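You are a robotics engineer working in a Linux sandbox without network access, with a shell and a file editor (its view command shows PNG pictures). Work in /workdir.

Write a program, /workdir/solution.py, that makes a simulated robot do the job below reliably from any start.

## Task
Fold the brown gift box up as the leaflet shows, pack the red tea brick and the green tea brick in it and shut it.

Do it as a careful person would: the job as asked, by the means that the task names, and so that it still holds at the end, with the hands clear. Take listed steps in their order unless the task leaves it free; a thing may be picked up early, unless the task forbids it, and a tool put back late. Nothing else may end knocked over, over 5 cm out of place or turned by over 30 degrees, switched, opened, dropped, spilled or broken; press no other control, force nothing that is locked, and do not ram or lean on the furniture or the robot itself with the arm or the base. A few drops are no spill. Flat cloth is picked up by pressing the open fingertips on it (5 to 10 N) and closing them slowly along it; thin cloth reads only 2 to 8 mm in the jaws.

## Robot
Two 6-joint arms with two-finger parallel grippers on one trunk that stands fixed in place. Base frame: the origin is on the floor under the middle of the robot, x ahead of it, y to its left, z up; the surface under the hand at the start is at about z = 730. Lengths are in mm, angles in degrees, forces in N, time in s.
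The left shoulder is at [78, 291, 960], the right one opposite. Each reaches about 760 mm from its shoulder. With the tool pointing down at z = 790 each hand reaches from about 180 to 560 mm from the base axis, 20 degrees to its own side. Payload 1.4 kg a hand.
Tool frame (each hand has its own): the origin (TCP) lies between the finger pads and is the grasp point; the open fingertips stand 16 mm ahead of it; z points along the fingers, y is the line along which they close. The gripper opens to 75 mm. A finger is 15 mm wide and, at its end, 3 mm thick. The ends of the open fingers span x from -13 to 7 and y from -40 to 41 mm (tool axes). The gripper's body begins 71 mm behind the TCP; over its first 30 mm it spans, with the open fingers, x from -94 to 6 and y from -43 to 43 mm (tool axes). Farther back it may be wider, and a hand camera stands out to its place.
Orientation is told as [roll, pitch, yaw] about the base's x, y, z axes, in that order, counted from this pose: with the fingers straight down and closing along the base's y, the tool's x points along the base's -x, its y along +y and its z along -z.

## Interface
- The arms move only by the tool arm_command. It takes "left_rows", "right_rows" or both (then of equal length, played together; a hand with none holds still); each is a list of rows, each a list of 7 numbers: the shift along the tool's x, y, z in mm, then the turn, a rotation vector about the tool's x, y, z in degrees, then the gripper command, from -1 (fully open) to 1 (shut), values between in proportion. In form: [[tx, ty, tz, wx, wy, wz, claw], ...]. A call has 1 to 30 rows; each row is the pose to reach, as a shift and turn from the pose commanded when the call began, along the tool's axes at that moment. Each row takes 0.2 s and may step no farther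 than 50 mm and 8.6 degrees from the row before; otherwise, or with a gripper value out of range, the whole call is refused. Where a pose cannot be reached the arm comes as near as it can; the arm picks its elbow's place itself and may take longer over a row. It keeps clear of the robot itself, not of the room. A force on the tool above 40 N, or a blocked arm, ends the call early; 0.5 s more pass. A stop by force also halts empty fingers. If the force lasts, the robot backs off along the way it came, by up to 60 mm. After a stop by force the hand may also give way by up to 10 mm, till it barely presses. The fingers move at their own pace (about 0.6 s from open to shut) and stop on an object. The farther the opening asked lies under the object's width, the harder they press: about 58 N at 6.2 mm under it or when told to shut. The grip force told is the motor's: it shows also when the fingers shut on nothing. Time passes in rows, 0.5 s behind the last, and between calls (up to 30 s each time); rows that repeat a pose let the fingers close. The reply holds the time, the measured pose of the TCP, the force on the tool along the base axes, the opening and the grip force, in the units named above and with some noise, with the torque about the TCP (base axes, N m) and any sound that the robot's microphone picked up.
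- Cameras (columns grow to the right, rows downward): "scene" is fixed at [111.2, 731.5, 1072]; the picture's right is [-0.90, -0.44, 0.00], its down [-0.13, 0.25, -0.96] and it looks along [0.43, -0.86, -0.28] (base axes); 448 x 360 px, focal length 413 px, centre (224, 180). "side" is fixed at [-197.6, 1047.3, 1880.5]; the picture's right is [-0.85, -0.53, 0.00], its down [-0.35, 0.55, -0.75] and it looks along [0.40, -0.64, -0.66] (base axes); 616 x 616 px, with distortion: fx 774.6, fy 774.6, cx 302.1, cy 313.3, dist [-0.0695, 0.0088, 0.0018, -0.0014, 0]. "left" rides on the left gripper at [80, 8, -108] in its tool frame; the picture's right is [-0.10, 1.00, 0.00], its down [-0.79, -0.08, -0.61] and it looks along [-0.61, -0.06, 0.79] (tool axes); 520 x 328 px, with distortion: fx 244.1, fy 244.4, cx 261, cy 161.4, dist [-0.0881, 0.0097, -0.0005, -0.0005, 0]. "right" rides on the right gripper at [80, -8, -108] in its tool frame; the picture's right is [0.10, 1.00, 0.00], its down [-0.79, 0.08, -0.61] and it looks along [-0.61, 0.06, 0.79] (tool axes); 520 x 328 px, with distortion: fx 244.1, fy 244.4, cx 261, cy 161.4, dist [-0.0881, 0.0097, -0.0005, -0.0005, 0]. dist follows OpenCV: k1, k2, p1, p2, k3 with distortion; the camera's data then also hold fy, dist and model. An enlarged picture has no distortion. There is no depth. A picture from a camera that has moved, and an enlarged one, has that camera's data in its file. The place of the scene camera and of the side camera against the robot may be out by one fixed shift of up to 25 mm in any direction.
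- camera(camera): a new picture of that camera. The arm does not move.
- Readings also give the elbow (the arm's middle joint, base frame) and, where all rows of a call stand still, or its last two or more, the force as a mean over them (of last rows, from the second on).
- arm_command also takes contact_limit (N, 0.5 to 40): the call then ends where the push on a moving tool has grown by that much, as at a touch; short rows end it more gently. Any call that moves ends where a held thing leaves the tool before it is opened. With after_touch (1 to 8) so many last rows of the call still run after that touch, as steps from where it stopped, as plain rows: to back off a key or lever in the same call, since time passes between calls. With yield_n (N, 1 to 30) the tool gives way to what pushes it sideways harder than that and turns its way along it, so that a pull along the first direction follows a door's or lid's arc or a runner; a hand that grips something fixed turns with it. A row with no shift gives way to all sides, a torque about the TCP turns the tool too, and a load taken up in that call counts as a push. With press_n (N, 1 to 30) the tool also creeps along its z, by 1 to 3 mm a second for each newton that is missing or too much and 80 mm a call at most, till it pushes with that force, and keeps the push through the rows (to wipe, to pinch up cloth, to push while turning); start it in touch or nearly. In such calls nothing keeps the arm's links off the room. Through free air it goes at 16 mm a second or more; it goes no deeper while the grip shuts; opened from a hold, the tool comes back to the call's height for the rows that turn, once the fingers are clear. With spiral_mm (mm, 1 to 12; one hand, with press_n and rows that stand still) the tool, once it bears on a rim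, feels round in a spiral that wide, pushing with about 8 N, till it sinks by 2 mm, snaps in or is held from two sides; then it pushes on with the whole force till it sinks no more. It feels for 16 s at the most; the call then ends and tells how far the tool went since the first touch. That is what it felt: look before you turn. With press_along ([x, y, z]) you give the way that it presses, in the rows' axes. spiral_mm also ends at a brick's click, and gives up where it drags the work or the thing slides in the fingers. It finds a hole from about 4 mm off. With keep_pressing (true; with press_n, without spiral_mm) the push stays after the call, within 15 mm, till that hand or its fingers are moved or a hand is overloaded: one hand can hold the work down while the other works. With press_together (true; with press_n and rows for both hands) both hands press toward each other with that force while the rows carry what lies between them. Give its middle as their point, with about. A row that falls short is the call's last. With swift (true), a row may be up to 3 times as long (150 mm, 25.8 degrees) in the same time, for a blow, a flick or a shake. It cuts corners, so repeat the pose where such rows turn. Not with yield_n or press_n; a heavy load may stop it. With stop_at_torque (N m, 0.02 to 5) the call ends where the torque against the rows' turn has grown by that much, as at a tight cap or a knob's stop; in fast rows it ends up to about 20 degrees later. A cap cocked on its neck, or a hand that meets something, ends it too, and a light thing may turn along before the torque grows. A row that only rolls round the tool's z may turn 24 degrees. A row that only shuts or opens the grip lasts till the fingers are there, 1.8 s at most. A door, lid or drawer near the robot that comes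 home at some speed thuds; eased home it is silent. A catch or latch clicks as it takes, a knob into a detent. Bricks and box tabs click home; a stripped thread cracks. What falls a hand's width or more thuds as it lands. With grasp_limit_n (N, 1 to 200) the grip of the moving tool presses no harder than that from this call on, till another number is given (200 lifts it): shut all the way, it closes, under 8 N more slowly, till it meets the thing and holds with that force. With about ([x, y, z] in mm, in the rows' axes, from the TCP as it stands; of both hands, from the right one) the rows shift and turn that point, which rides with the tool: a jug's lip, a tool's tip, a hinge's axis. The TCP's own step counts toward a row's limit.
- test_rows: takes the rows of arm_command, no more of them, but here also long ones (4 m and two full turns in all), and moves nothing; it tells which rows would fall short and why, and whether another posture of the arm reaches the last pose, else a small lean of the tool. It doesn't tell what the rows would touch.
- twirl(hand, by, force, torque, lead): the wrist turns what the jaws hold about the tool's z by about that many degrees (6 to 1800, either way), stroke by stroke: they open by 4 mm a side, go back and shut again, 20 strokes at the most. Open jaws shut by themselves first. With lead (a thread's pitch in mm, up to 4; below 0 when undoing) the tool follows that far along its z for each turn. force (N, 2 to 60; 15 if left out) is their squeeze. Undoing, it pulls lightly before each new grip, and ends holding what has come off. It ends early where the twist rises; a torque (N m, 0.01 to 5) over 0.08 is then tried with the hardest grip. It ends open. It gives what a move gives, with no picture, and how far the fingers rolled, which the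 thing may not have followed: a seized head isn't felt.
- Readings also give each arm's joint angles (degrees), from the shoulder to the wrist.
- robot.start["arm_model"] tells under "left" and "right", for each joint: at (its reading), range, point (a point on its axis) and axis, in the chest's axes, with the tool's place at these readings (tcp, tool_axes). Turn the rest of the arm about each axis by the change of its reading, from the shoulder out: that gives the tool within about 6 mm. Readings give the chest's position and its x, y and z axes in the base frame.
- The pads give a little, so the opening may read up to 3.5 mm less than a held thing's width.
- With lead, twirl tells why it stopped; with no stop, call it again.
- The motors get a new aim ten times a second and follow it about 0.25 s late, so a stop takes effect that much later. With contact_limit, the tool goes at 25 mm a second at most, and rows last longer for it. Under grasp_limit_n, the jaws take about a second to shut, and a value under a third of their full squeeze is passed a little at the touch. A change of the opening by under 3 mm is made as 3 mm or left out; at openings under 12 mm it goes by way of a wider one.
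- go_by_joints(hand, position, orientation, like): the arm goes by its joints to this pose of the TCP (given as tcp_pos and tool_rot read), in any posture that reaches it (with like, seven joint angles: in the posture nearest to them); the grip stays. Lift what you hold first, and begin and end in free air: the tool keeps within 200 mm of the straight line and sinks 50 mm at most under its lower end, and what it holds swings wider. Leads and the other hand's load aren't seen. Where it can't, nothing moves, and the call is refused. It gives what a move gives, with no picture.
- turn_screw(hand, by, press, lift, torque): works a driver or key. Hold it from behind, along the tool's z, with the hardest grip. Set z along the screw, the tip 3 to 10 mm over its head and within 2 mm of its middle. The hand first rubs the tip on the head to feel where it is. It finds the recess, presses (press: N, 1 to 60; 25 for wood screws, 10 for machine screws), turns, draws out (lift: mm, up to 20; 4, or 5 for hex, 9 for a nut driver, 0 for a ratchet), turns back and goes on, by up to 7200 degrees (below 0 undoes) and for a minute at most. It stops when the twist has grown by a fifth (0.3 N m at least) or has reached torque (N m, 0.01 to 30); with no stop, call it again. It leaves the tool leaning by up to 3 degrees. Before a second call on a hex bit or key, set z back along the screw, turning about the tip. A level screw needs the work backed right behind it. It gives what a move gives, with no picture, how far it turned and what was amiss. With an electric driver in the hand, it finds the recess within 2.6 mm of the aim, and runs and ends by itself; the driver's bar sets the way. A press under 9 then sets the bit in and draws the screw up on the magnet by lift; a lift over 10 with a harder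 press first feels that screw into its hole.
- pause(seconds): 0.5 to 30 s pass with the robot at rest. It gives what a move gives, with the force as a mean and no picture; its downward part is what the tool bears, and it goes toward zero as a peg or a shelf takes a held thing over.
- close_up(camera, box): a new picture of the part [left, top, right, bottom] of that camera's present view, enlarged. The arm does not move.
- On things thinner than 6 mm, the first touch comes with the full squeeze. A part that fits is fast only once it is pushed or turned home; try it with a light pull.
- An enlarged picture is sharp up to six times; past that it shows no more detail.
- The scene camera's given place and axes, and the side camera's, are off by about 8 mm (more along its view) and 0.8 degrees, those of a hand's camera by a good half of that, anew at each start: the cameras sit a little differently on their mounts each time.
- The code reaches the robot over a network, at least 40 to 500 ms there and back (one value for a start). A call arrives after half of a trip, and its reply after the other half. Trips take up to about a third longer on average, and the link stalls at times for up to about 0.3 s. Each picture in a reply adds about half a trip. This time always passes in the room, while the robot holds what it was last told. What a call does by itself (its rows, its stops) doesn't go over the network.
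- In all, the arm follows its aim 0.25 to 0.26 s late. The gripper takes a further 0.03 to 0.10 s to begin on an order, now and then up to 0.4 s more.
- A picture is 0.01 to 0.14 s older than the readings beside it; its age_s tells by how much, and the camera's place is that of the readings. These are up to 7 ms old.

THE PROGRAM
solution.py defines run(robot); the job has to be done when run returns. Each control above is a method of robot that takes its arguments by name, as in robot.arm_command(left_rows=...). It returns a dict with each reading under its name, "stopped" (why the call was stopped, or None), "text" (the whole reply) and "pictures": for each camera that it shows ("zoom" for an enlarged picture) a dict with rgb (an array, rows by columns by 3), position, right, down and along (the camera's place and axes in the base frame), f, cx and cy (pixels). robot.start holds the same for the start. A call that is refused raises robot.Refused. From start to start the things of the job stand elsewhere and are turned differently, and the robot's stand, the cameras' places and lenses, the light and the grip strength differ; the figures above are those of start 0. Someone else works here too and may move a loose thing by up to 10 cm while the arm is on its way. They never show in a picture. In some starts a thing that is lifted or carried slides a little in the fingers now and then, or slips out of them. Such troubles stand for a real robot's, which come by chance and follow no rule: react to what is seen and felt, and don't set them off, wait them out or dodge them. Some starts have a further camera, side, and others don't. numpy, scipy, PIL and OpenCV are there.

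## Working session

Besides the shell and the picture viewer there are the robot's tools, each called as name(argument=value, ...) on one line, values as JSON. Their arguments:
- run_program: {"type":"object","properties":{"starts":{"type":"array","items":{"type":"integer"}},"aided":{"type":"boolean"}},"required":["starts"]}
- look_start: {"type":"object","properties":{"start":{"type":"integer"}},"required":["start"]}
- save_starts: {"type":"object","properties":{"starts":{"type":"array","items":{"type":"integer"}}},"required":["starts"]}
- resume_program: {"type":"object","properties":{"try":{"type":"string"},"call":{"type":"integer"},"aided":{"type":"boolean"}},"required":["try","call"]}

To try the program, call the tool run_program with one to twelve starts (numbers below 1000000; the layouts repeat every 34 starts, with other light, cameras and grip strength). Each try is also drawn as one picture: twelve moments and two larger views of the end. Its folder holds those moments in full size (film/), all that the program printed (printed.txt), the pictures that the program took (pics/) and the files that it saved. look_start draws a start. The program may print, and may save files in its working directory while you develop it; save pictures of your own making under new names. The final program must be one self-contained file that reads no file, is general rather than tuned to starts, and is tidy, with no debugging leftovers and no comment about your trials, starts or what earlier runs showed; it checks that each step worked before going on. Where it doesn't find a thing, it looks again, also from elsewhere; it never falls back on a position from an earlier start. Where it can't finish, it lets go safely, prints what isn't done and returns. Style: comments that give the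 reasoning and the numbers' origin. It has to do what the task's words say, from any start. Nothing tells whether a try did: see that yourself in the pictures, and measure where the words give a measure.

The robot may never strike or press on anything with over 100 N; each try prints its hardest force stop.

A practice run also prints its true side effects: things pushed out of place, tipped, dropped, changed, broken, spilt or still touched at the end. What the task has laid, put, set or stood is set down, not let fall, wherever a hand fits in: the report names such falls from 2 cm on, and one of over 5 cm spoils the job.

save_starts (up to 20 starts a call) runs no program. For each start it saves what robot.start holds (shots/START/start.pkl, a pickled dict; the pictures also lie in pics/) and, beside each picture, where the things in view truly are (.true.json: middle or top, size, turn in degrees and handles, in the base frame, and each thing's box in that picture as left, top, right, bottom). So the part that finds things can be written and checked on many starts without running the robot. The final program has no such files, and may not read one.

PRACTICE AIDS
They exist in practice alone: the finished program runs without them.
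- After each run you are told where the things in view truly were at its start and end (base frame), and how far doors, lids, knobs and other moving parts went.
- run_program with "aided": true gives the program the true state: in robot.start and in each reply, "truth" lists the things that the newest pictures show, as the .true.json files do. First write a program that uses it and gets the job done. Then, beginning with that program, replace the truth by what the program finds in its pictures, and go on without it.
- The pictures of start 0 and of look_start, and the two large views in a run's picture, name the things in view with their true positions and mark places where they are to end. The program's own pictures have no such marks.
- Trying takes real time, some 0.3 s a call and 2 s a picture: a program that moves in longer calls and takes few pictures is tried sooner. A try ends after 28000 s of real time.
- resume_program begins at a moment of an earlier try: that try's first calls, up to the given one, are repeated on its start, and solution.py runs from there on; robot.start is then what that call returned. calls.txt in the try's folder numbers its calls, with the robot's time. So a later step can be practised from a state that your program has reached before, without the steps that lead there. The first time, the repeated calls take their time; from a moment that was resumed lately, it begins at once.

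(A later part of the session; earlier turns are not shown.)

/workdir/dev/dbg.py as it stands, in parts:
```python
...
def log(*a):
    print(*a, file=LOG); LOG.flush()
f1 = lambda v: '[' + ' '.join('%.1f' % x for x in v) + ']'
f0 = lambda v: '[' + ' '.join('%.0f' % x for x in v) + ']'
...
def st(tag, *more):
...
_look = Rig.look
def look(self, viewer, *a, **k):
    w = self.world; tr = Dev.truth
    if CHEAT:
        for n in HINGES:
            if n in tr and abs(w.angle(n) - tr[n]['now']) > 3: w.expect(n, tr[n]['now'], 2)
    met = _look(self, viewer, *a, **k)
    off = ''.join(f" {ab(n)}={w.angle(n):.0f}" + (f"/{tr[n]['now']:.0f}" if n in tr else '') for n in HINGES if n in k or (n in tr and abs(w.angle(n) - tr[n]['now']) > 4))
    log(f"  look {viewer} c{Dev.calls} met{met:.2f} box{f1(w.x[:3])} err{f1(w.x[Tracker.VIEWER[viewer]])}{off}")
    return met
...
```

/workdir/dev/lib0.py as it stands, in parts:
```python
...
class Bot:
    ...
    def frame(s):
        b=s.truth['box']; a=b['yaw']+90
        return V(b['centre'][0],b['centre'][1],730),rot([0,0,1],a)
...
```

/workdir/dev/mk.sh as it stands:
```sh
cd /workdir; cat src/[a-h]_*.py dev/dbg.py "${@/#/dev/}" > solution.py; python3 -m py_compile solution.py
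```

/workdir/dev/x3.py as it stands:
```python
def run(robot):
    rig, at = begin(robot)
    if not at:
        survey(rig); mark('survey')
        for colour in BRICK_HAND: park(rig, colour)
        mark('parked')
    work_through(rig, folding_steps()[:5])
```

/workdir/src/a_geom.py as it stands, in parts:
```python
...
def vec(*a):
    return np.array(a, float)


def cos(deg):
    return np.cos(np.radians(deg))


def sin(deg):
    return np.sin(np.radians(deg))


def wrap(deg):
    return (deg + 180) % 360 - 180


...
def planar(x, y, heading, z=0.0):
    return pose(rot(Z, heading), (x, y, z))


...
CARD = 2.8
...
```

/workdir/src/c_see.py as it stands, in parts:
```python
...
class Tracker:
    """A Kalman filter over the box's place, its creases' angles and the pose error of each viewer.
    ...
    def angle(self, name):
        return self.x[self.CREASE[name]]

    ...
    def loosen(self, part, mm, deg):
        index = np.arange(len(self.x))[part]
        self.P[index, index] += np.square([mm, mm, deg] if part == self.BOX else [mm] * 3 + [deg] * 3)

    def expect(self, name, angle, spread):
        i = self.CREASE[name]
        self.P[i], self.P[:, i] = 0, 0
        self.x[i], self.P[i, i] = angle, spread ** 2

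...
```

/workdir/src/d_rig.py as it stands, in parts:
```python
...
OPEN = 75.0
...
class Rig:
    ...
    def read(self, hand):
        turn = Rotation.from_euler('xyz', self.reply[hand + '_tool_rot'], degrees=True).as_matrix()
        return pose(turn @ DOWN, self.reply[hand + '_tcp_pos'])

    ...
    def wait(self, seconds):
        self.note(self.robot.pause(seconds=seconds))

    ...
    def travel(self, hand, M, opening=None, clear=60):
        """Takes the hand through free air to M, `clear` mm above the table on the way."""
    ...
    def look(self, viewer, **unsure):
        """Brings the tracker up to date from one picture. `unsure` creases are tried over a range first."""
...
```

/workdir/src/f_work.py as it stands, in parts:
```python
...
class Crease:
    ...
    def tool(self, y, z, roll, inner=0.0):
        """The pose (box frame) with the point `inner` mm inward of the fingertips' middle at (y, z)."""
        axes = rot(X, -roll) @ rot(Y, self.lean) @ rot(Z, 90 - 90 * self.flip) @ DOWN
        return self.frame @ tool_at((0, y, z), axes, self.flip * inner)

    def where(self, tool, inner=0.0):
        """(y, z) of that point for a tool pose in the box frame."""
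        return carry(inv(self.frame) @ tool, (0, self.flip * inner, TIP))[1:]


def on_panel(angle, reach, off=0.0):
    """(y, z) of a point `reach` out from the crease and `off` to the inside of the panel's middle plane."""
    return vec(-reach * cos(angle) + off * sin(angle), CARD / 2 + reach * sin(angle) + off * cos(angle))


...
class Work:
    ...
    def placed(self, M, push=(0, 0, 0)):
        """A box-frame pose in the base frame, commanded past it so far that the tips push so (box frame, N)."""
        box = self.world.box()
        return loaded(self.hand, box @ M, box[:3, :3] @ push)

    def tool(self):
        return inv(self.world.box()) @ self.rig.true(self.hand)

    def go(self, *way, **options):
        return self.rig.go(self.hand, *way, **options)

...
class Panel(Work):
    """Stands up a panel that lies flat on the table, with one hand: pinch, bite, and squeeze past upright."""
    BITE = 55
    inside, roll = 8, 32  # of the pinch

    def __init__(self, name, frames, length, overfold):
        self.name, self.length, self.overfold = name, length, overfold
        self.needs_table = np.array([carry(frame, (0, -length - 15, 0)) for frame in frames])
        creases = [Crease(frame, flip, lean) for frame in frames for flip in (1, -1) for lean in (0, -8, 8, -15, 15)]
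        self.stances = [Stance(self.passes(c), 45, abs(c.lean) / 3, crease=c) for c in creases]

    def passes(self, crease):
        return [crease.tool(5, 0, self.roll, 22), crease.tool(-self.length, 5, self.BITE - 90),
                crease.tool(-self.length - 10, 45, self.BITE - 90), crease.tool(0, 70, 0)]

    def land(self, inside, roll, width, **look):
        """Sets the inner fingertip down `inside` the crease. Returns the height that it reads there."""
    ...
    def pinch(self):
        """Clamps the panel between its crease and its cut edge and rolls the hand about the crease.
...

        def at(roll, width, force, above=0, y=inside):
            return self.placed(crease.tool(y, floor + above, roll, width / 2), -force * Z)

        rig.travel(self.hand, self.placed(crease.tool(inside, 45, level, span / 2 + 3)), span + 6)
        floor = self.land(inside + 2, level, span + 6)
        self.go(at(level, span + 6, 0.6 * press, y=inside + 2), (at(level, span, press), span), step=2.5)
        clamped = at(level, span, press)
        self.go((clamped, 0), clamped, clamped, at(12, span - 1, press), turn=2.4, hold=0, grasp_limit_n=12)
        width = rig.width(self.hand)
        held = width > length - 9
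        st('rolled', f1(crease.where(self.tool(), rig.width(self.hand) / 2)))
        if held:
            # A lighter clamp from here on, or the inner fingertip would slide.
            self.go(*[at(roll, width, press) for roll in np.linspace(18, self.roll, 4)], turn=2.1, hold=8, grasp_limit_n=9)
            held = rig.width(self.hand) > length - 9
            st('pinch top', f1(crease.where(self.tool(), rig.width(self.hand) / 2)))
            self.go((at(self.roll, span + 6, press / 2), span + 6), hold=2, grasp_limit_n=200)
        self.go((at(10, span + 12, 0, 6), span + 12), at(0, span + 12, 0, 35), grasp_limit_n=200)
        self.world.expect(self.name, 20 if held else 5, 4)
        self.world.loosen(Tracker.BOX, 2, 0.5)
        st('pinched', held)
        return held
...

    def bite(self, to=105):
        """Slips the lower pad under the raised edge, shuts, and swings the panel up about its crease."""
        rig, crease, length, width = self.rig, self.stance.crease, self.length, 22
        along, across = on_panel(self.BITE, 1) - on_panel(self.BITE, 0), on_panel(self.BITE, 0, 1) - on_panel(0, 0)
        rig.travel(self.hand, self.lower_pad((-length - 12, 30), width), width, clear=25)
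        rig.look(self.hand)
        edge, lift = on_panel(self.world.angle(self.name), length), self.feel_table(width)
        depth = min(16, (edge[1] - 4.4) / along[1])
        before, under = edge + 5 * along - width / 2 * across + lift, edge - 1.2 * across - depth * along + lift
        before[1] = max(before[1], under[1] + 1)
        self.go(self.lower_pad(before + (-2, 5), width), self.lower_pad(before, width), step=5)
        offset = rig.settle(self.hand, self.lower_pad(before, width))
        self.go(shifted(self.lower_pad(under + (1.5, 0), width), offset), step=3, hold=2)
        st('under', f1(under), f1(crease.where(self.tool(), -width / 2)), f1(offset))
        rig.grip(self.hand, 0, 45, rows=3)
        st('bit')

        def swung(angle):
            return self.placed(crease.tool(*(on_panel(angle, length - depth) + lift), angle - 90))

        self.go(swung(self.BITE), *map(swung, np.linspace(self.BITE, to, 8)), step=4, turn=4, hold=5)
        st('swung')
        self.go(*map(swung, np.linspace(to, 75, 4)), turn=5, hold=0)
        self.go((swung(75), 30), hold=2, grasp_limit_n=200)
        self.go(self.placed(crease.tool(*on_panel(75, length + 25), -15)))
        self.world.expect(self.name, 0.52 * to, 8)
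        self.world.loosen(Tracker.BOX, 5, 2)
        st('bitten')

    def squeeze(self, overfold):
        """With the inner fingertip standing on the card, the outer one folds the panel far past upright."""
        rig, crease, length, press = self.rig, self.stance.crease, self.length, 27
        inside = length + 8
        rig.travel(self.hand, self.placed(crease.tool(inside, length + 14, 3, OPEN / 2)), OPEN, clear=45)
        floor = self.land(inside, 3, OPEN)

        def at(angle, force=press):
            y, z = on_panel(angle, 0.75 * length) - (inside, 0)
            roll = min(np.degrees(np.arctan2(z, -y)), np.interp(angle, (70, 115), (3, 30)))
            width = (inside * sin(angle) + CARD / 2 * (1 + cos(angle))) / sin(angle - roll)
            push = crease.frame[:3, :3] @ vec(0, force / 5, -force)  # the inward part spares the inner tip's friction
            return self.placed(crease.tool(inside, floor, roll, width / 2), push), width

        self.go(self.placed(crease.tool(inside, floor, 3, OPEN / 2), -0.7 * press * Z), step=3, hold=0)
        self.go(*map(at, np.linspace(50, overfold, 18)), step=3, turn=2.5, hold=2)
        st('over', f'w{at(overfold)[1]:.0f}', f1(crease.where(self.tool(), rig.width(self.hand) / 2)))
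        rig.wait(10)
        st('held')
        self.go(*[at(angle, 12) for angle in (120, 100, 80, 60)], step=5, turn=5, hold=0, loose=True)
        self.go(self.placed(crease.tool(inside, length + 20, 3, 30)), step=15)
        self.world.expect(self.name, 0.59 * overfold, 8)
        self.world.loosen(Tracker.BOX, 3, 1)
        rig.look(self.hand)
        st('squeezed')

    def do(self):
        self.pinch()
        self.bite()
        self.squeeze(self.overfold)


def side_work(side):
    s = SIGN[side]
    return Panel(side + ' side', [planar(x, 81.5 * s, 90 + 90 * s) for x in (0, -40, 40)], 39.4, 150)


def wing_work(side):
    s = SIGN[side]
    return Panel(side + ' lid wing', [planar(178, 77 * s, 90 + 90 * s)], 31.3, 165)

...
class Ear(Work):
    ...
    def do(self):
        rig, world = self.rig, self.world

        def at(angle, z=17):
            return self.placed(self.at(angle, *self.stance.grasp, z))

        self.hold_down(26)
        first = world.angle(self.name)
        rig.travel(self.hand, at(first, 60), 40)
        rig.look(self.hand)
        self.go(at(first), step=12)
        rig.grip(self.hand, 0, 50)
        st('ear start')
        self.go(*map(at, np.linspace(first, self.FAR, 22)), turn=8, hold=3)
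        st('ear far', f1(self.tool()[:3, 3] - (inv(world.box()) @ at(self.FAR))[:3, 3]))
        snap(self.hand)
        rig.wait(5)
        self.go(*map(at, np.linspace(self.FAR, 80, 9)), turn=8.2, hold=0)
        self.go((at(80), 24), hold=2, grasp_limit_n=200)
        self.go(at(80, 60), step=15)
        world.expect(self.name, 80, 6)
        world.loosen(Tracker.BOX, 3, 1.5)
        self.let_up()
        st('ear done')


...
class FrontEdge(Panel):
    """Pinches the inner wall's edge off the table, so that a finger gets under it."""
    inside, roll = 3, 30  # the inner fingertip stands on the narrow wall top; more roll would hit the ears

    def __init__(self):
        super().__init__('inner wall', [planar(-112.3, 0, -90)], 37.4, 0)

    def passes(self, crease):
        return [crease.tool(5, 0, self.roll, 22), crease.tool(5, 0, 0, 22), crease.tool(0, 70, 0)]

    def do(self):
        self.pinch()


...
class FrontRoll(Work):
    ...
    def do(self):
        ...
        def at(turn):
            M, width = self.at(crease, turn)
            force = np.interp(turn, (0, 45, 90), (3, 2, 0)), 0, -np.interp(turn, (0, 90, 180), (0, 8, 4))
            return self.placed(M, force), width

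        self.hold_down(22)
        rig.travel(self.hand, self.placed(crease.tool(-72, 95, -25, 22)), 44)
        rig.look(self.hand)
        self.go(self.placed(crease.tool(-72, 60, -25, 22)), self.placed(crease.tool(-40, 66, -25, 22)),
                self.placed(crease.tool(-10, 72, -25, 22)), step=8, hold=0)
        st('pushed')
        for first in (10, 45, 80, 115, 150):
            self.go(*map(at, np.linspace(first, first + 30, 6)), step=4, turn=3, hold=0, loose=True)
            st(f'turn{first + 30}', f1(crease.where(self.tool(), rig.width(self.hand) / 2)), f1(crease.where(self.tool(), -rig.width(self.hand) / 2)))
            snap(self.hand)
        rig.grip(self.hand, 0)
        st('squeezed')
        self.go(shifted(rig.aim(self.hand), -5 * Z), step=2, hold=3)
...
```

```bash
cd /workdir; python3 - <<'E'
s=open('src/f_work.py').read()
s=s.replace('''            # A lighter clamp from here on, or the inner fingertip would slide.
            self.go(*[at(roll, width, press) for roll in np.linspace(18, self.roll, 4)], turn=2.1, hold=8, grasp_limit_n=9)''','''            self.go(*[at(roll, width, press) for roll in np.linspace(18, self.roll, 4)], turn=2.1, hold=8)''')
s=s.replace("turn=2.4, hold=0, grasp_limit_n=12)","turn=2.4, hold=0, grasp_limit_n=13)")
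s=s.replace("inside, roll = 8, 32  # of the pinch","inside, roll = 7, 34  # of the pinch")
# bite: returns whether the pads lay flat
s=s.replace('''        st('swung')
        self.go(*map(swung, np.linspace(to, 75, 4)), turn=5, hold=0)''','''        st('swung')
        flat = rig.width(self.hand) < 2.4  # wider, the pads had only the edge between them, at a slant
        self.go(*map(swung, np.linspace(to, 75, 4)), turn=5, hold=0)''')
s=s.replace('''        self.world.expect(self.name, 0.52 * to, 8)
        self.world.loosen(Tracker.BOX, 5, 2)
        st('bitten')
''','''        self.world.expect(self.name, (0.52 if flat else 0.42) * to, 8)
        self.world.loosen(Tracker.BOX, 5, 2)
        st('bitten')
        return flat
''')
s=s.replace('''        self.pinch()
        self.bite()
        self.squeeze(self.overfold)''','''        self.pinch()
        for _ in range(3):
            if self.bite():
                break
        self.squeeze(self.overfold)''')
a=s.index("    def squeeze(self, overfold):"); b=s.index("    def do(self):\n        self.pinch()\n        for _")
s=s[:a]+'''    def squeeze(self, overfold):
        """With the inner fingertip standing on the card, the outer one folds the panel far past upright."""
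        rig, crease, length, press = self.rig, self.stance.crease, self.length, 22
        inside, reach = length + 8, length - 9
        rig.travel(self.hand, self.placed(crease.tool(inside, length + 14, 3, OPEN / 2)), OPEN, clear=45)
        floor = self.land(inside, 3, OPEN)
        lift = vec(0, floor - CARD)

        def standing(angle, force=press):
            roll = np.interp(angle, (70, 120), (3, 30))
            width = (inside * sin(angle) + CARD / 2 * (1 + cos(angle))) / sin(angle - roll)
            push = crease.frame[:3, :3] @ vec(0, force / 7, -force)  # the inward part spares the inner tip's friction
            return self.placed(crease.tool(inside, floor, roll, width / 2), push), width

        def pressing(angle, force):
            """From 130 degrees on, the outer fingertip's own push keeps the box from sliding."""
            tip = on_panel(angle, reach, -CARD / 2) + lift
            return self.placed(crease.tool(*tip, np.interp(angle, (130, overfold), (28, 12)), -16), -force * Z), 32

        self.go(self.placed(crease.tool(inside, floor, 3, OPEN / 2), -press * Z), step=3)
        self.go(*map(standing, np.linspace(55, 130, 14)), step=3, turn=2.5, hold=0)
        st('stood', f1(crease.where(self.tool(), rig.width(self.hand) / 2)))
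        force = self.force
        self.go(*[pressing(angle, force) for angle in np.linspace(132, overfold, 6)], step=3, turn=2.5, hold=2, loose=True)
        for _ in range(3):
            y, z = crease.where(self.tool(), -rig.width(self.hand) / 2) - lift
            short = overfold - 183 + np.degrees(np.arctan2(z - CARD / 2, y))
            st('over', f1((y, z)), round(short))
            if short < 2.5:
                break
            force += min(short * 0.6, 5)
            self.go(pressing(overfold, force), step=2, hold=2, loose=True)
        rig.wait(10)
        st('held')
        self.go(pressing(130, 4), *[standing(angle, 12) for angle in (115, 100, 80, 60)], step=5, turn=5, hold=0, loose=True)
        self.go(self.placed(crease.tool(inside, length + 20, 3, 30)), step=15)
        self.world.expect(self.name, 0.6 * overfold, 6)
        self.world.loosen(Tracker.BOX, 3, 1)
        rig.look(self.hand)
        st('squeezed')

'''+s[b:]
s=s.replace("39.4, 150)","39.4, 151)").replace("    BITE = 55\n","    BITE = 55\n    force = 15\n")
s=s.replace('''    inside, roll = 3, 30  # the inner fingertip stands on the narrow wall top; more roll would hit the ears

    def __init__(self):
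        super().__init__('inner wall', [planar(-112.3, 0, -90)], 37.4, 0)
''','''    inside, roll = 2, 36  # the inner fingertip stands on the narrow wall top

    def __init__(self):
        super().__init__('inner wall', [planar(-112.3, 0, -90)], 37.4, 0)
        for stance in self.stances:  # the finger's fin must pass between the ears
            stance.crease.frame = stance.crease.frame @ planar(-15 * stance.crease.flip, 0, 0)
''')
s=s.replace('''        self.go(self.placed(crease.tool(-72, 60, -25, 22)), self.placed(crease.tool(-40, 66, -25, 22)),
                self.placed(crease.tool(-10, 72, -25, 22)), step=8, hold=0)''','''        self.go(*[self.placed(crease.tool(*tip, -25, 22)) for tip in ((-72, 42), (-45, 50), (-20, 66), (-8, 71))],
                step=8, hold=0)''')
s=s.replace('''        first = world.angle(self.name)
        rig.travel(self.hand, at(first, 60), 40)''','''        first = world.angle(self.name) / 2
        rig.travel(self.hand, at(first, 60), 54)''')
open('src/f_work.py','w').write(s)
E
cat > dev/show.sh <<'E'
#!/bin/bash
# last run's log, without the good looks. usage: show.sh [NNN] [from-pattern]
cd /workdir; n=$(ls runs | sort -V | tail -1 | cut -d_ -f1); r=${1:-$n}; [ "$r" = - ] && r=$n
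for d in runs/${r}_*; do echo "--- $d"; sed -n "/${2:-.}/,\$p" $d/log.txt | grep -v -e '^  look.*met0\.[789]' -e '^== mark' -e '^cal' -e '^land' -e '^  brick' -e '^brick' -e '^parked' -e '^table' -e '^under' -e '^bit ' -e '^survey' -e '^found' -e '^hold ' -e '^handle' -e '^slid' | sed -e 's/ w0.0 g[0-9]*//' -e 's/ t[0-9]* / /' -e 's/-0\([] ]\)/0\1/g' -e "s/the commanded.*//; s/(the readings.*//" | cut -c1-140; grep -A12 Traceback $d/printed.txt | tail -6; done
E
bash dev/mk.sh x3.py
```

```text
(no output)
```

run_program(starts=[5,0], aided=true)

```text
start 5: the program ran to its end; ended at 436 s after 214 calls; force stops 1, the hardest at 40 N; side effects: none; picture: runs/028_start5/film.png
truly, at the start (base frame, mm): brown gift box middle [352.0, -46.0, 731.0], turned -94.0 degrees; red tea brick middle [380.0, 186.0, 741.0], turned -176.0 degrees; brown gift box inside top [354.0, -46.0, 733.0], turned -94.0 degrees; green tea brick middle [411.0, -259.0, 741.0], turned -85.0 degrees; brown gift box right front ear middle [258.0, -141.0, 731.0], turned to -0.0 degrees (shut 90.0, open 0.0); brown gift box right side middle [345.0, -147.0, 731.0], turned to 0.0 degrees (shut 90.0, open 0.0); brown gift box front wall middle [266.0, -40.0, 731.0], turned to -0.0 degrees (shut 90.0, open 0.0); brown gift box wall top middle [243.0, -39.0, 731.0], turned to -0.0 degrees (shut 90.0, open 0.0); brown gift box right back ear middle [430.0, -153.0, 731.0], turned to 0.0 degrees (shut 90.0, open 0.0); brown gift box inner wall middle [221.0, -37.0, 731.0], turned to 0.0 degrees (shut 90.0, open 0.0); brown gift box back wall middle [438.0, -52.0, 731.0], turned to -0.0 degrees (shut 90.0, open 0.0); brown gift box right lid wing middle [515.0,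 -149.0, 731.0], turned to 0.0 degrees (shut 90.0, open 0.0); brown gift box left front ear middle [272.0, 61.0, 731.0], turned to -0.0 degrees (shut 90.0, open 0.0); brown gift box left side middle [359.0, 55.0, 731.0], turned to 0.0 degrees (shut 90.0, open 0.0); brown gift box lid middle [519.0, -58.0, 731.0], turned to 0.0 degrees (shut 90.0, open 0.0); brown gift box left back ear middle [444.0, 48.0, 731.0], turned to 0.0 degrees (shut 90.0, open 0.0)
truly, at the end (base frame, mm): brown gift box middle [358.0, -29.0, 731.0], turned -91.0 degrees; red tea brick middle [399.0, 428.0, 741.0], turned -71.0 degrees; brown gift box inside top [360.0, -29.0, 733.0], turned -91.0 degrees; green tea brick middle [395.0, -433.0, 741.0], turned -111.0 degrees; brown gift box right side middle [356.0, -123.0, 747.0], turned to 50.9 degrees (shut 90.0, open 0.0); brown gift box right back ear middle [442.0, -124.0, 747.0], turned to 0.1 degrees (shut 90.0, open 0.0); brown gift box back wall middle [444.0, -30.0, 731.0], turned to 0.0 degrees (shut 90.0, open 0.0); brown gift box right front ear middle [269.0, -121.0, 747.0], turned to -0.0 degrees (shut 90.0, open 0.0); brown gift box left back ear middle [446.0, 70.0, 732.0], turned to 0.8 degrees (shut 90.0, open 0.0); brown gift box left side middle [360.0, 72.0, 732.0], turned to 0.1 degrees (shut 90.0, open 0.0); brown gift box front wall middle [272.0, -27.0, 732.0], turned to 0.3 degrees (shut 90.0, open 0.0); brown gift box lid middle [525.0, -32.0, 731.0], turned to -0.0 degrees (shut 90.0, open 0.0); brown gift box wall top middle [249.0, -27.0, 732.0], turned to -0.0 degrees (shut 90.0, open 0.0); brown gift box left lid wing middle [530.0, 59.0, 732.0], turned to 0.1 degrees (shut 90.0, open 0.0); brown gift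 box right lid wing middle [526.0, -123.0, 732.0], turned to 0.1 degrees (shut 90.0, open 0.0); brown gift box inner wall middle [226.0, -26.0, 732.0], turned to -0.0 degrees (shut 90.0, open 0.0)
truly, parts that move: brown gift box right front ear turns from 90 (shut) to 0 (open) degrees: -0 at the start, -0 to -0 on the way, -0 at the end; brown gift box right side turns from 90 (shut) to 0 (open) degrees: 0 at the start, 0 to 117.3 on the way, 50.9 at the end; brown gift box front wall turns from 90 (shut) to 0 (open) degrees: -0 at the start, -0 to 1.3 on the way, 0.3 at the end; brown gift box wall top turns from 90 (shut) to 0 (open) degrees: -0 at the start, -0 to -0 on the way, -0 at the end; brown gift box right back ear turns from 90 (shut) to 0 (open) degrees: 0 at the start, 0 to 0.1 on the way, 0.1 at the end; brown gift box inner wall turns from 90 (shut) to 0 (open) degrees: 0 at the start, 0 to 0 on the way, -0 at the end; brown gift box back wall turns from 90 (shut) to 0 (open) degrees: -0 at the start, -0.9 to 0.3 on the way, 0 at the end; brown gift box right lid wing turns from 90 (shut) to 0 (open) degrees: 0 at the start, 0 to 0.1 on the way, 0.1 at the end

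start 0: the program ran to its end; ended at 505 s after 208 calls; force stops 0; side effects: none; picture: runs/028_start0/film.png
truly, at the start (base frame, mm): brown gift box middle [387.0, 59.0, 731.0], turned -91.0 degrees; red tea brick middle [427.0, 240.0, 741.0], turned -72.0 degrees; brown gift box inside top [389.0, 59.0, 733.0], turned -91.0 degrees; green tea brick middle [433.0, -203.0, 741.0], turned 52.0 degrees; brown gift box right front ear middle [298.0, -41.0, 731.0], turned to -0.0 degrees (shut 90.0, open 0.0); brown gift box right side middle [385.0, -43.0, 731.0], turned to 0.0 degrees (shut 90.0, open 0.0); brown gift box front wall middle [301.0, 60.0, 731.0], turned to -0.0 degrees (shut 90.0, open 0.0); brown gift box wall top middle [278.0, 61.0, 731.0], turned to -0.0 degrees (shut 90.0, open 0.0); brown gift box right back ear middle [471.0, -44.0, 731.0], turned to 0.0 degrees (shut 90.0, open 0.0); brown gift box inner wall middle [255.0, 61.0, 731.0], turned to 0.0 degrees (shut 90.0, open 0.0); brown gift box left front ear middle [301.0, 161.0, 731.0], turned to -0.0 degrees (shut 90.0, open 0.0); brown gift box back wall middle [473.0, 57.0, 731.0], turned to -0.0 degrees (shut 90.0, open 0.0); brown gift box left side middle [389.0, 160.0, 731.0], turned to 0.0 degrees (shut 90.0, open 0.0); brown gift box right lid wing middle [555.0, -36.0, 731.0], turned to 0.0 degrees (shut 90.0, open 0.0); brown gift box lid middle [554.0, 55.0, 731.0], turned to 0.0 degrees (shut 90.0, open 0.0); brown gift box left back ear middle [474.0, 158.0, 731.0], turned to 0.0 degrees (shut 90.0, open 0.0)
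truly, at the end (base frame, mm): brown gift box middle [472.0, 0.0, 732.0], turned -98.0 degrees; red tea brick middle [400.0, 429.0, 741.0], turned -70.0 degrees; brown gift box inside top [474.0, 0.0, 733.0], turned -98.0 degrees; green tea brick middle [400.0, -426.0, 741.0], turned 69.0 degrees; brown gift box front wall middle [387.0, 12.0, 731.0], turned to 0.0 degrees (shut 90.0, open 0.0); brown gift box wall top middle [364.0, 15.0, 732.0], turned to 0.3 degrees (shut 90.0, open 0.0); brown gift box inner wall middle [342.0, 18.0, 732.0], turned to -0.0 degrees (shut 90.0, open 0.0); brown gift box left front ear middle [399.0, 104.0, 747.0], turned to -0.8 degrees (shut 90.0, open 0.0); brown gift box right front ear middle [373.0, -76.0, 750.0], turned to 0.2 degrees (shut 90.0, open 0.0); brown gift box left side middle [485.0, 91.0, 748.0], turned to 55.7 degrees (shut 90.0, open 0.0); brown gift box right side middle [460.0, -88.0, 750.0], turned to 68.6 degrees (shut 90.0, open 0.0); brown gift box left back ear middle [570.0, 79.0, 748.0], turned to 0.1 degrees (shut 90.0, open 0.0); brown gift box back wall middle [558.0, -12.0, 732.0], turned to -0.1 degrees (shut 90.0, open 0.0); brown gift box right back ear middle [545.0, -100.0, 750.0], turned to 0.1 degrees (shut 90.0, open 0.0); brown gift box left lid wing middle [653.0, 66.0, 732.0], turned to 1.0 degrees (shut 90.0, open 0.0); brown gift box lid middle [638.0, -24.0, 732.0], turned to 0.1 degrees (shut 90.0, open 0.0)
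truly, parts that move: brown gift box right front ear turns from 90 (shut) to 0 (open) degrees: -0 at the start, -0 to 0.4 on the way, 0.2 at the end; brown gift box right side turns from 90 (shut) to 0 (open) degrees: 0 at the start, 0 to 120.1 on the way, 68.6 at the end; brown gift box front wall turns from 90 (shut) to 0 (open) degrees: -0 at the start, -0 to 0.6 on the way, 0 at the end; brown gift box wall top turns from 90 (shut) to 0 (open) degrees: -0 at the start, -0 to 0.3 on the way, 0.3 at the end; brown gift box right back ear turns from 90 (shut) to 0 (open) degrees: 0 at the start, 0 to 0.2 on the way, 0.1 at the end; brown gift box inner wall turns from 90 (shut) to 0 (open) degrees: 0 at the start, 0 to 0 on the way, -0 at the end; brown gift box left front ear turns from 90 (shut) to 0 (open) degrees: -0 at the start, -2.4 to 0.3 on the way, -0.8 at the end; brown gift box back wall turns from 90 (shut) to 0 (open) degrees: -0 at the start, -0.2 to 2.8 on the way, -0.1 at the end
```

```bash
cd /workdir; bash dev/show.sh
```

```text
--- runs/028_start0
WORK left side left 15
rolled c32 l:F[2 2 25] w47.4 g15 B[387 59]-1 LS=17 [8.8 1.8]
pinch top c33 l:F[1 -3 19] B[387 63]-1 [-2.5 3.1]
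pinched c35 l:F[2 -2 -1] w58.2 g0 B[387 62]-1 False
swung c45 l:F[-1 -3 11] w2.2 g35 B[383 49]-1 RS=1 LS=99
bitten c48 l:F[1 0 -1] w30.1 g0 B[384 58]0 LS=52
stood c56 l:F[1 2 20] w35.9 g0 B[383 57]-1 LS=119 [44.5 4.6]
over c57 l:F[2 1 5] w32.2 g2 B[383 51]0 LS=106 [12.3 14.2] 14
over c58 l:F[2 2 10] w32.2 g1 B[383 51]0 [12.4 13.2] 12
over c59 l:F[3 1 15] w32.2 g1 B[383 50]0 [12.2 12.3] 10
held c61 l:F[0 3 17] w32.1 g1 B[383 50]0
squeezed c64 l:F[0 0 -1] w51.1 g0 B[387 34]-1 LS=70
WORK right side right 12
rolled c73 r:F[2 -1 25] w48.1 g10 B[387 34]-1 RS=18 [9.1 0.9]
pinch top c74 r:F[0 2 16] B[386 31]-1 RS=17 [-3.0 1.5]
pinched c76 r:F[2 2 0] w58.3 g0 B[386 31]-1 False
swung c85 r:F[0 0 2] w2.1 g43 B[388 41]0 RS=102
bitten c88 r:F[1 1 -1] w30.0 g0 B[386 31]-2 RS=54
stood c96 r:F[0 -3 16] w37.2 g0 B[386 30]-2 RS=120 [44.6 1.9]
over c97 r:F[2 0 5] w32.5 g2 B[386 35]-3 RS=107 [9.2 13.0] 20
over c98 r:F[0 -3 5] w32.2 g0 B[387 42]-3 RS=105 [14.7 11.3] 2
held c99 r:F[0 -2 7] w32.2 g0 B[387 42]-3
  look right c102 met0.00 box[385.9 30.4 -1.3] err[1.1 -5.3 -0.2 -0.1 1.0 0.3]
squeezed c102 r:F[0 2 -1] w51.4 g0 B[391 59]-1 RS=69
move left 21 [404 80] -60
  look left c111 met0.10 box[402.2 78.3 -59.2] err[-3.2 -0.2 2.5 1.0 1.4 3.3]
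moved c111 l:F[0 0 0] w30.0 g0 B[465 59]-17 LS=51 LID=0
WORK left front ear left 13
  look right c114 met0.00 box[402.2 78.3 -59.2] err[2.0 4.4 -1.1 0.7 0.9 0.7]
  look left c120 met0.00 box[402.3 78.3 -59.3] err[-3.2 -0.1 2.5 1.0 1.4 3.3]
ear start c122 l:F[0 -1 1] r:F[1 1 23] w0.0 g30 B[466 57]-17 LFE=-1
ear far c123 l:F[-2 -1 1] r:F[1 0 23] w0.0 g30 B[473 15]-15 LFE=0 LS=52 [-0.9 -1.7 1.2]
ear done c129 l:F[0 1 -1] w24.0 g0 r:F[0 0 0] B[473 15]-15
move left 21 [404 80] -90
  look left c132 met0.02 box[399.8 84.1 -58.9] err[-2.3 -5.9 6.9 -0.0 -0.0 2.5]
  look left c138 met0.09 box[419.9 82.8 -96.9] err[-11.6 -6.7 8.4 -0.8 -0.2 3.6]
moved c138 l:F[0 1 -2] w30.0 g0 B[473 15]-15
WORK right front ear left 15
  look right c141 met0.00 box[419.9 82.8 -96.9] err[1.8 4.2 -1.1 0.7 0.9 0.4]
  look left c147 met0.00 box[419.7 79.3 -97.2] err[-11.7 -3.1 10.0 -0.5 -0.5 4.5]
ear start c149 l:F[0 0 1] r:F[2 0 24] w0.0 g43 B[473 15]-15
ear far c150 l:F[1 2 -1] r:F[2 0 24] w0.0 g44 B[472 1]-8 LFE=-2 [-1.0 -2.2 -1.3]
ear done c156 l:F[0 0 0] w24.0 g0 r:F[-1 0 -1] B[473 1]-8
WORK inner wall left 15
  look left c160 met0.10 box[420.0 83.1 -94.5] err[-12.0 -5.7 1.0 7.3 1.8 -0.4]
rolled c166 l:F[-8 -1 11] B[473 1]-8 [-37.4 -0.0]
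pinched c167 l:F[0 1 0] w51.8 g0 B[473 1]-8 False
WORK front wall left 15
  look right c170 met0.09 box[423.3 81.2 -95.0] err[-1.8 5.6 -1.6 0.7 0.9 0.6]
  look left c175 met0.21 box[422.9 78.4 -94.9] err[-7.3 -4.0 -2.2 3.3 5.4 -3.3]
ploughed c178 l:F[-1 2 0] w35.7 g0 r:F[1 0 19] B[473 1]-8
raised c179 l:F[-1 2 -1] w35.7 g0 r:F[2 0 19] B[473 1]-8
  look left c181 met0.05 box[422.7 76.9 -94.8] err[-7.4 -1.2 -3.9 3.3 5.8 -3.5]
front up c182 l:F[0 0 -1] w35.7 g0 r:F[0 0 -2] B[473 0]-8
WORK tabs left 14
  look right c186 met0.07 box[422.6 75.0 -94.7] err[-2.2 6.5 -0.7 0.8 0.9 0.9]
  look left c190 met0.05 box[422.6 75.0 -94.7] err[-7.4 -2.5 -3.7 2.9 5.7 -3.5]
pushed c191 l:F[-1 1 -1] w43.6 g0 r:F[4 0 20] B[473 1]-8
turn40 c192 l:F[-1 0 1] w43.6 g0 r:F[4 1 20] B[473 1]-8 [23.2 68.6] [-16.1 49.7]
turn75 c194 l:F[-1 0 0] w43.6 g0 r:F[3 2 20] B[473 1]-8 [29.9 48.4] [-9.7 30.2]
turn110 c196 l:F[0 -2 1] w37.6 g0 r:F[4 0 20] B[473 1]-8 [29.2 29.0] [-6.0 15.8]
turn145 c198 l:F[-1 -3 0] w24.8 g0 r:F[4 1 20] B[473 1]-8 [23.0 18.4] [-1.6 14.9]
turn180 c200 l:F[0 -1 0] w9.4 g0 r:F[4 0 20] B[473 1]-8 [9.5 12.8] [0.1 12.8]
squeezed c202 l:F[0 -1 0] r:F[5 1 20] w0.0 g43 B[473 1]-8
dragged c203 l:F[0 0 1] r:F[5 0 21] w0.0 g43 B[473 1]-8
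opened c205 l:F[-1 0 0] w60.1 g0 r:F[5 1 20] B[473 1]-8 LS=56
  look left c207 met0.00 box[422.6 75.0 -94.7] err[-7.4 -2.5 -3.7 2.9 5.7 -3.5]
rolled c208 l:F[0 1 -1] w60.1 g0 r:F[0 -1 -1] B[472 0]-8
--- runs/028_start5
WORK right side right 15
rolled c33 r:F[1 -3 22] w47.6 g14 B[352 -47]-4 RS=18 [8.6 0.2]
pinch top c34 r:F[0 2 12] B[353 -52]-3 RS=12 [-0.3 0.2]
pinched c36 r:F[0 1 1] w58.8 g0 B[352 -52]-3 False
swung c46 r:F[-1 0 1] w2.7 g51 B[356 -28]-3 tilt1 RS=74 FW=1 BW=-1 LFE=1 LS=1
bitten c49 r:F[0 0 -1] w30.3 g0 B[352 -41]-5 RS=38
  look right c51 met0.67 box[359.6 -37.1 356.3] err[-1.1 3.5 0.7 -2.9 0.8 -0.5]
swung c58 r:F[-1 0 4] w2.0 g50 B[352 -35]-3 tilt1 RS=102
bitten c61 r:F[0 0 0] w29.9 g0 B[350 -43]-4 RS=53
stood c68 r:F[-1 -4 14] w37.4 g0 B[351 -43]-4 RS=117 [43.1 2.2]
over c69 r:F[1 -1 4] w32.6 g2 B[352 -31]-5 RS=105 FW=0 [15.4 12.7] 4
over c70 r:F[-1 -2 4] w32.6 g1 B[352 -31]-5 [15.9 12.3] 2
held c71 r:F[1 -1 5] w32.6 g1 B[352 -30]-5
  look right c74 met0.00 box[350.7 -35.2 356.0] err[2.3 3.1 1.3 -3.0 -0.3 -0.3]
squeezed c74 r:F[0 0 -1] w52.0 g0 B[359 -9]-4 RS=66
WORK left side left 13
  look left c77 met0.50 box[355.2 -27.3 355.1] err[-10.1 -0.5 4.4 -4.4 -0.0 1.6]
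rolled c83 l:F[0 -1 15] B[359 -9]-4 LS=0 [-14.4 7.6]
pinched c84 l:F[0 -1 0] w58.5 g0 B[358 -15]-3 False
swung c94 l:F[-1 1 0] B[358 -15]-3
bitten c97 l:F[0 -1 -1] w29.9 g0 B[358 -15]-3
stood c105 l:F[0 2 18] w38.8 g0 B[359 -12]-3 [48.0 5.4]
over c106 l:F[1 1 5] w31.3 g0 B[358 -12]-3 [16.3 13.1] 4
over c107 l:F[2 1 6] w31.3 g0 B[358 -12]-3 [16.5 12.6] 2
held c108 l:F[1 1 5] w31.3 g0 B[358 -14]-3
squeezed c111 l:F[0 0 0] w50.7 g0 B[360 -21]-2
move left 21 [367 -40] -75
  look left c119 met0.08 box[367.2 -39.2 -73.4] err[-6.9 -7.1 1.5 -5.0 0.8 1.1]
moved c119 l:F[-1 0 -1] w29.9 g0 B[360 -21]-2
WORK left front ear left 13
  look right c122 met0.00 box[367.2 -39.3 -73.4] err[4.9 8.1 0.9 -2.7 -0.3 -0.3]
  look left c128 met0.05 box[365.5 -44.6 -72.3] err[-5.1 -1.1 -4.8 -5.9 1.0 3.1]
ear start c130 l:F[-1 -1 1] r:F[2 0 26] w0.0 g39 B[360 -21]-2
ear far c131 l:F[-1 0 0] r:F[2 0 26] w0.0 g39 B[360 -21]-2 [0.3 -1.0 0.0]
ear done c137 l:F[1 1 -1] w24.1 g0 r:F[0 -1 -1] B[360 -21]-2
move left 21 [387 -40] -105
  look left c140 met0.05 box[373.4 -44.8 -71.5] err[-18.5 1.0 -11.0 -5.9 1.0 6.3]
  look left c146 met0.10 box[383.8 -34.6 -103.1] err[-17.8 -0.7 -10.3 -6.7 0.9 5.9]
moved c146 l:F[0 -1 -1] w29.9 g0 B[360 -21]-2
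WORK right front ear left 10
  look right c149 met0.00 box[383.8 -34.6 -103.1] err[6.1 8.6 0.9 -2.7 -0.3 0.8]
  look left c154 met0.03 box[382.5 -40.5 -100.1] err[-19.1 8.1 -2.9 -5.2 -0.1 6.9]
ear start c156 l:F[0 -1 0] r:F[2 1 24] w0.0 g40 B[360 -21]-2
ear far c157 l:F[2 2 -1] r:F[2 1 24] w0.0 g39 B[360 -21]-2 [-0.2 -2.9 -2.0]
ear done c163 l:F[0 3 -2] w24.1 g0 r:F[0 1 -2] B[360 -21]-2
WORK inner wall left 12
  look left c167 met0.11 box[381.1 -44.9 -96.8] err[-17.2 12.1 -1.2 -5.9 -1.2 3.9]
  # 173 ['stopped in row 1 (left hand): the force on the tool passed its limit at 40 N 
rolled c173 l:F[1 1 8] w2.7 g0 B[360 -19]-2 LBE=1 [-10.4 2.6]
pinched c174 l:F[2 2 -2] w51.3 g0 B[359 -29]-2 False
WORK front wall left 15
  look right c177 met0.07 box[394.5 -47.3 -94.4] err[-0.1 9.2 4.6 -2.1 -1.1 -0.3]
  look left c181 met0.15 box[395.6 -50.0 -93.8] err[-15.4 13.6 -7.3 -7.1 -2.7 1.6]
ploughed c184 l:F[1 0 -1] w36.0 g0 r:F[1 1 24] B[359 -29]-2
raised c185 l:F[-1 -2 0] w36.0 g0 r:F[2 2 24] B[359 -29]-2
  look left c187 met0.11 box[395.4 -51.0 -94.0] err[-15.0 16.2 -4.8 -6.5 -2.6 1.3] WT=13/-0
front up c188 l:F[0 0 -1] w36.0 g0 r:F[0 1 0] B[359 -30]-2
WORK tabs left 14
  look right c192 met0.13 box[396.8 -46.0 -92.8] err[-1.1 6.6 5.8 -2.3 -0.9 -0.4]
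  look left c196 met0.10 box[396.7 -46.2 -92.7] err[-15.0 22.0 -4.4 -6.4 -2.5 2.3]
pushed c197 l:F[-1 -2 0] w43.9 g0 r:F[7 2 30] B[359 -28]-2
turn40 c198 l:F[-1 -2 1] w43.9 g0 r:F[8 1 29] B[359 -27]-2 [18.6 62.7] [-21.3 44.4]
turn75 c200 l:F[-1 0 0] w43.9 g0 r:F[8 1 30] B[358 -27]-2 RS=41 [26.0 43.6] [-14.2 25.9]
turn110 c202 l:F[-2 -3 0] w38.1 g0 r:F[8 1 30] B[358 -27]-2 [26.7 24.4] [-9.0 11.2]
turn145 c204 l:F[-2 -2 0] w25.2 g0 r:F[6 1 29] B[358 -27]-2 [20.2 13.6] [-4.8 10.5]
turn180 c206 l:F[-1 0 -2] w8.8 g0 r:F[8 1 29] B[358 -26]-2 [4.2 6.0] [-4.6 6.1]
squeezed c208 l:F[1 0 0] r:F[7 2 29] w0.0 g40 B[358 -26]-2
dragged c209 l:F[1 0 0] r:F[7 1 29] w0.0 g39 B[358 -26]-1
opened c211 l:F[0 0 0] w59.8 g0 r:F[7 1 29] B[358 -26]-1
  # 212 ['left hand out of reach, approached as far as the arm can: row 6 (row 6: joint 4 at its end (1 is at the shoulder); short by 11.0 m
  look left c213 met0.15 box[396.6 -46.3 -92.7] err[-14.7 22.4 -3.4 -6.3 -2.4 2.1]
rolled c214 l:F[1 1 0] w59.8 g0 r:F[1 1 -1] B[358 -29]-1 RS=51
```

```bash
cd /workdir; sed -n '/    def pinch/,/    def lower_pad/p' runs/023_start5/solution.py; for d in runs/02[0-3]_*; do echo $d; grep -e '^rolled' -e '^pinch top' -e '^land' -e '^clamp' $d/log.txt | head -6 | cut -c1-120; done
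```

```text
    def pinch(self):
        """Clamps the panel between its crease and its cut edge and rolls the hand about the crease.

        Both fingertips must bear at first: the inner on the card, the outer on the table, 2.8 mm lower.
        Returns whether the panel stayed between them.
        """
        rig, crease, length, inside, press, level = self.rig, self.stance.crease, self.length, 6, 26, -2
        span = inside + length

        def at(roll, width, force, above=0, y=inside):
            return self.placed(crease.tool(y, floor + above, roll, width / 2), -force * Z)

        rig.travel(self.hand, self.placed(crease.tool(inside, 45, level, span / 2 + 3)), span + 6)
        floor = self.land(inside + 2, level, span + 6)
        self.go(at(level, span + 6, 0.6 * press, y=inside + 2), (at(level, span, press), span), step=2.5)
        clamped = at(level, span, press)
        rolled = [at(roll, np.interp(roll, (10, 25), (span - 2, length - 4.7)), press) for roll in range(6, 25, 6)]
        self.go((clamped, 0), clamped, clamped, *rolled, turn=2.1, hold=0, grasp_limit_n=12)
        held = rig.width(self.hand) > length - 9
        st('rolled', f1(crease.where(self.tool(), rig.width(self.hand) / 2)))
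        if held:
            self.go(*[at(roll, length - 4.7, press) for roll in np.linspace(30, self.PINCH, 3)], turn=2.1, hold=8)
            held = rig.width(self.hand) > length - 9
            st('pinch top', f1(crease.where(self.tool(), rig.width(self.hand) / 2)))
            self.go((at(self.PINCH, span + 4, press / 2), span + 4), hold=2, grasp_limit_n=200)
        self.go((at(10, span + 12, 0, 6), span + 12), at(0, span + 12, 0, 35), grasp_limit_n=200)
        self.world.expect(self.name, 20 if held else 5, 4)
        self.world.loosen(Tracker.BOX, 2, 0.5)
        st('pinched', held)
        return held

    def lower_pad(self, point, width, roll=BITE - 90):
runs/020_start5
land [1.2 1.6 -0.0] [4.1 3.4] [-2 -2 19]
land [-0.1 2.1 -0.0] [47.0 3.6] [-2 -4 16]
land [2.5 0.2 -0.0] [3.9 3.8] [-2 0 15]
land [2.4 -1.0 -0.0] [48.3 5.1] [-2 2 12]
runs/020_start6
runs/020_start8
land [-0.2 0.6 -0.0] [3.9 6.1] [-3 -1 22]
land [-0.7 2.3 -0.0] [47.6 4.9] [-0 -3 14]
land [4.9 0.3 -0.0] [6.5 14.3] [-2 3 18]
land [6.2 -10.9 -0.0] [37.8 8.7] [-4 6 38]
runs/021_start18
land [1.6 -0.9 -0.0] [7.8 2.8] [1 0 10]
land [0.4 -1.6 -0.0] [3.3 3.5] [0 0 15]
land [2.4 -0.6 -0.0] [4.0 3.3] [-0 1 11]
land [-0.7 -0.6 -0.0] [2.1 2.3] [-0 0 11]
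land [2.0 0.2 -0.0] [8.1 2.4] [-1 0 8]
land [1.0 -1.6 0.0] [8.0 3.6] [0 0 14]
runs/021_start6
land [0.3 1.1 -0.0] [3.7 4.5] [2 0 15]
runs/021_start8
land [-0.9 1.6 -0.0] [8.1 5.8] [2 0 16]
runs/022_start14
land [-0.3 0.6 -0.0] [7.0 3.2] [-1 1 12]
land [0.6 -2.4 -0.0] [8.2 4.6] [-1 0 18]
land [2.0 -1.0 -0.0] [8.4 3.2] [0 2 11]
land [0.3 -0.3 -0.0] [6.5 4.4] [-2 0 18]
land [2.4 -0.1 -0.0] [8.3 3.6] [-0 1 11]
land [-0.4 -0.8 -0.0] [7.3 4.0] [-1 0 15]
runs/022_start6
land [2.9 0.7 -0.0] [8.9 4.5] [-1 -3 20]
land [-0.0 0.6 -0.0] [6.9 5.3] [-4 -0 21]
land [2.6 0.6 -0.0] [7.8 3.5] [-2 -2 15]
land [0.8 2.2 -0.0] [7.8 4.2] [-4 -1 21]
land [2.3 -0.7 -0.0] [8.0 3.6] [-3 -4 15]
land [1.6 0.5 -0.0] [6.9 3.4] [-3 -1 17]
runs/022_start8
land [1.1 -0.3 -0.0] [7.8 4.1] [-1 -1 12]
land [0.2 0.0 -0.0] [7.2 6.9] [-4 -2 23]
land [1.2 -0.0 -0.0] [7.9 3.9] [-2 -3 13]
land [1.0 0.2 -0.0] [6.8 6.3] [-4 -1 23]
land [2.2 0.3 -0.0] [7.7 4.6] [-3 -1 15]
land [1.5 1.1 -0.0] [7.3 5.7] [-3 -1 19]
runs/023_start0
land [-0.1 -0.6 -0.0] [8.3 3.1] [0 2 10]
rolled c32 t69 l:F[2 -0 25] w44.7 g8 B[387 59]-1 LS=33 [9.5 2.0]
pinch top c33 t73 l:F[2 -2 20] w34.6 g10 B[387 58]-1 LS=46 [0.5 2.8]
land [0.6 -2.1 -0.0] [47.0 4.3] [2 2 14]
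land [1.0 -1.1 -0.0] [8.1 4.6] [-3 2 14]
rolled c78 t181 l:F[1 0 24] w43.9 g9 B[421 120]-60 RS=33 [9.0 0.9]
runs/023_start5
land [1.5 -0.1 -0.0] [8.0 3.7] [-0 -3 16]
rolled c33 t61 r:F[1 -1 25] w45.6 g9 B[352 -47]-4 RS=34 [9.1 0.6]
pinch top c34 t65 r:F[-1 1 12] w0.0 g0 B[352 -46]-4 RS=18 [-0.9 1.5]
land [0.6 2.0 -0.0] [47.2 4.5] [-1 -4 16]
land [1.1 0.5 -0.0] [7.4 3.7] [-2 3 14]
rolled c70 t141 l:F[1 -1 28] w45.2 g8 B[352 -45]-5 LS=36 [8.3 4.4]
```

```bash
cd /workdir; python3 - <<'E'
s=open('src/f_work.py').read()
a=s.index("    def squeeze(self, overfold):"); b=s.index("def side_work(side):")
s=s[:a]+'''    def squeeze(self, overfold):
        """With the inner fingertip standing on the card, the outer one folds the panel far past upright."""
        rig, crease, length, press = self.rig, self.stance.crease, self.length, 27
        rig.travel(self.hand, self.placed(crease.tool(length + 10, length + 14, 3, OPEN / 2)), OPEN, clear=45)
        rig.look(self.hand)
        first = self.world.angle(self.name)
        inside = min(OPEN - 6 - length * cos(min(first, 90)), length + 20)  # the outer finger just clears the edge
        self.go(self.placed(crease.tool(inside, length + 8, 3, OPEN / 2)), hold=0)
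        floor = self.land(inside, 3, OPEN)

        def at(angle, force=press):
            y, z = on_panel(angle, length - 9, -2) - (inside, 4)  # a leaning finger stands on its back corner
            roll = min(np.degrees(np.arctan2(z, -y)), np.interp(angle, (75, 120), (3, 28)))
            width = (inside * sin(angle) + 2.6 * cos(angle) + 2) / sin(angle - roll)
            push = crease.frame[:3, :3] @ vec(0, force / 9, -force)  # the inward part spares the inner tip's friction
            return self.placed(crease.tool(inside, floor, roll, width / 2), push), width

        self.go(self.placed(crease.tool(inside, floor, 3, OPEN / 2), -0.85 * press * Z), step=3)
        self.go(*map(at, np.linspace(70, overfold, 16)), step=3, turn=2.5, hold=2)
        st('over', f'in{inside:.0f} w{at(overfold)[1]:.0f}', f1(crease.where(self.tool(), rig.width(self.hand) / 2) - (0, floor)))
        rig.wait(10)
        st('held')
        self.go(*[at(angle, 12) for angle in (130, 115, 100, 85)], (at(70, 3)[0], OPEN), step=5, turn=5, hold=0, loose=True)
        self.go(self.placed(crease.tool(inside, length + 20, 3, OPEN / 2)), step=15)
        self.world.expect(self.name, 0.58 * overfold, 6)
        self.world.loosen(Tracker.BOX, 3, 1)
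        rig.look(self.hand)
        st('squeezed')

    def do(self):
        self.pinch()
        for _ in range(3):
            if self.bite():
                break
        for _ in range(3):
            self.squeeze(self.overfold)
            if self.world.angle(self.name) > 86:
                break


'''+s[b:]
s=s.replace("    force = 15\n","")
s=s.replace("def bite(self, to=105):","def bite(self, to=124):")
s=s.replace("self.go(swung(self.BITE), *map(swung, np.linspace(self.BITE, to, 8)), step=4, turn=4, hold=5)","self.go(swung(self.BITE), *map(swung, np.linspace(self.BITE, to, 10)), step=4, turn=4, hold=12)")
s=s.replace("self.go(*map(swung, np.linspace(to, 75, 4)), turn=5, hold=0)","self.go(*map(swung, np.linspace(to, 75, 5)), turn=6, hold=0)")
s=s.replace("(0.52 if flat else 0.42) * to","(0.54 if flat else 0.42) * to")
s=s.replace("crease.tool(-self.length - 10, 45, self.BITE - 90), crease.tool(0, 70, 0)]","crease.tool(-self.length - 10, 45, self.BITE - 90), crease.tool(14, 22, 34), crease.tool(0, 70, 0)]")
open('src/f_work.py','w').write(s)
s=open('dev/dbg.py').read()
s=s.replace('''    met = _look(self, viewer, *a, **k)
''','''        b = tr['box']; true = vec(*b['centre'][:2], w.x[2] + wrap(b['yaw'] + 90 - w.x[2]))
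        if np.abs(true - w.x[:3]).max() > 14: log('  CHEAT box', f0(w.x[:3])); w.x[:3] = true; w.loosen(Tracker.BOX, 5, 2)
    met = _look(self, viewer, *a, **k)
''')
open('dev/dbg.py','w').write(s)
E
bash dev/mk.sh x3.py
```

```text
(no output)
```

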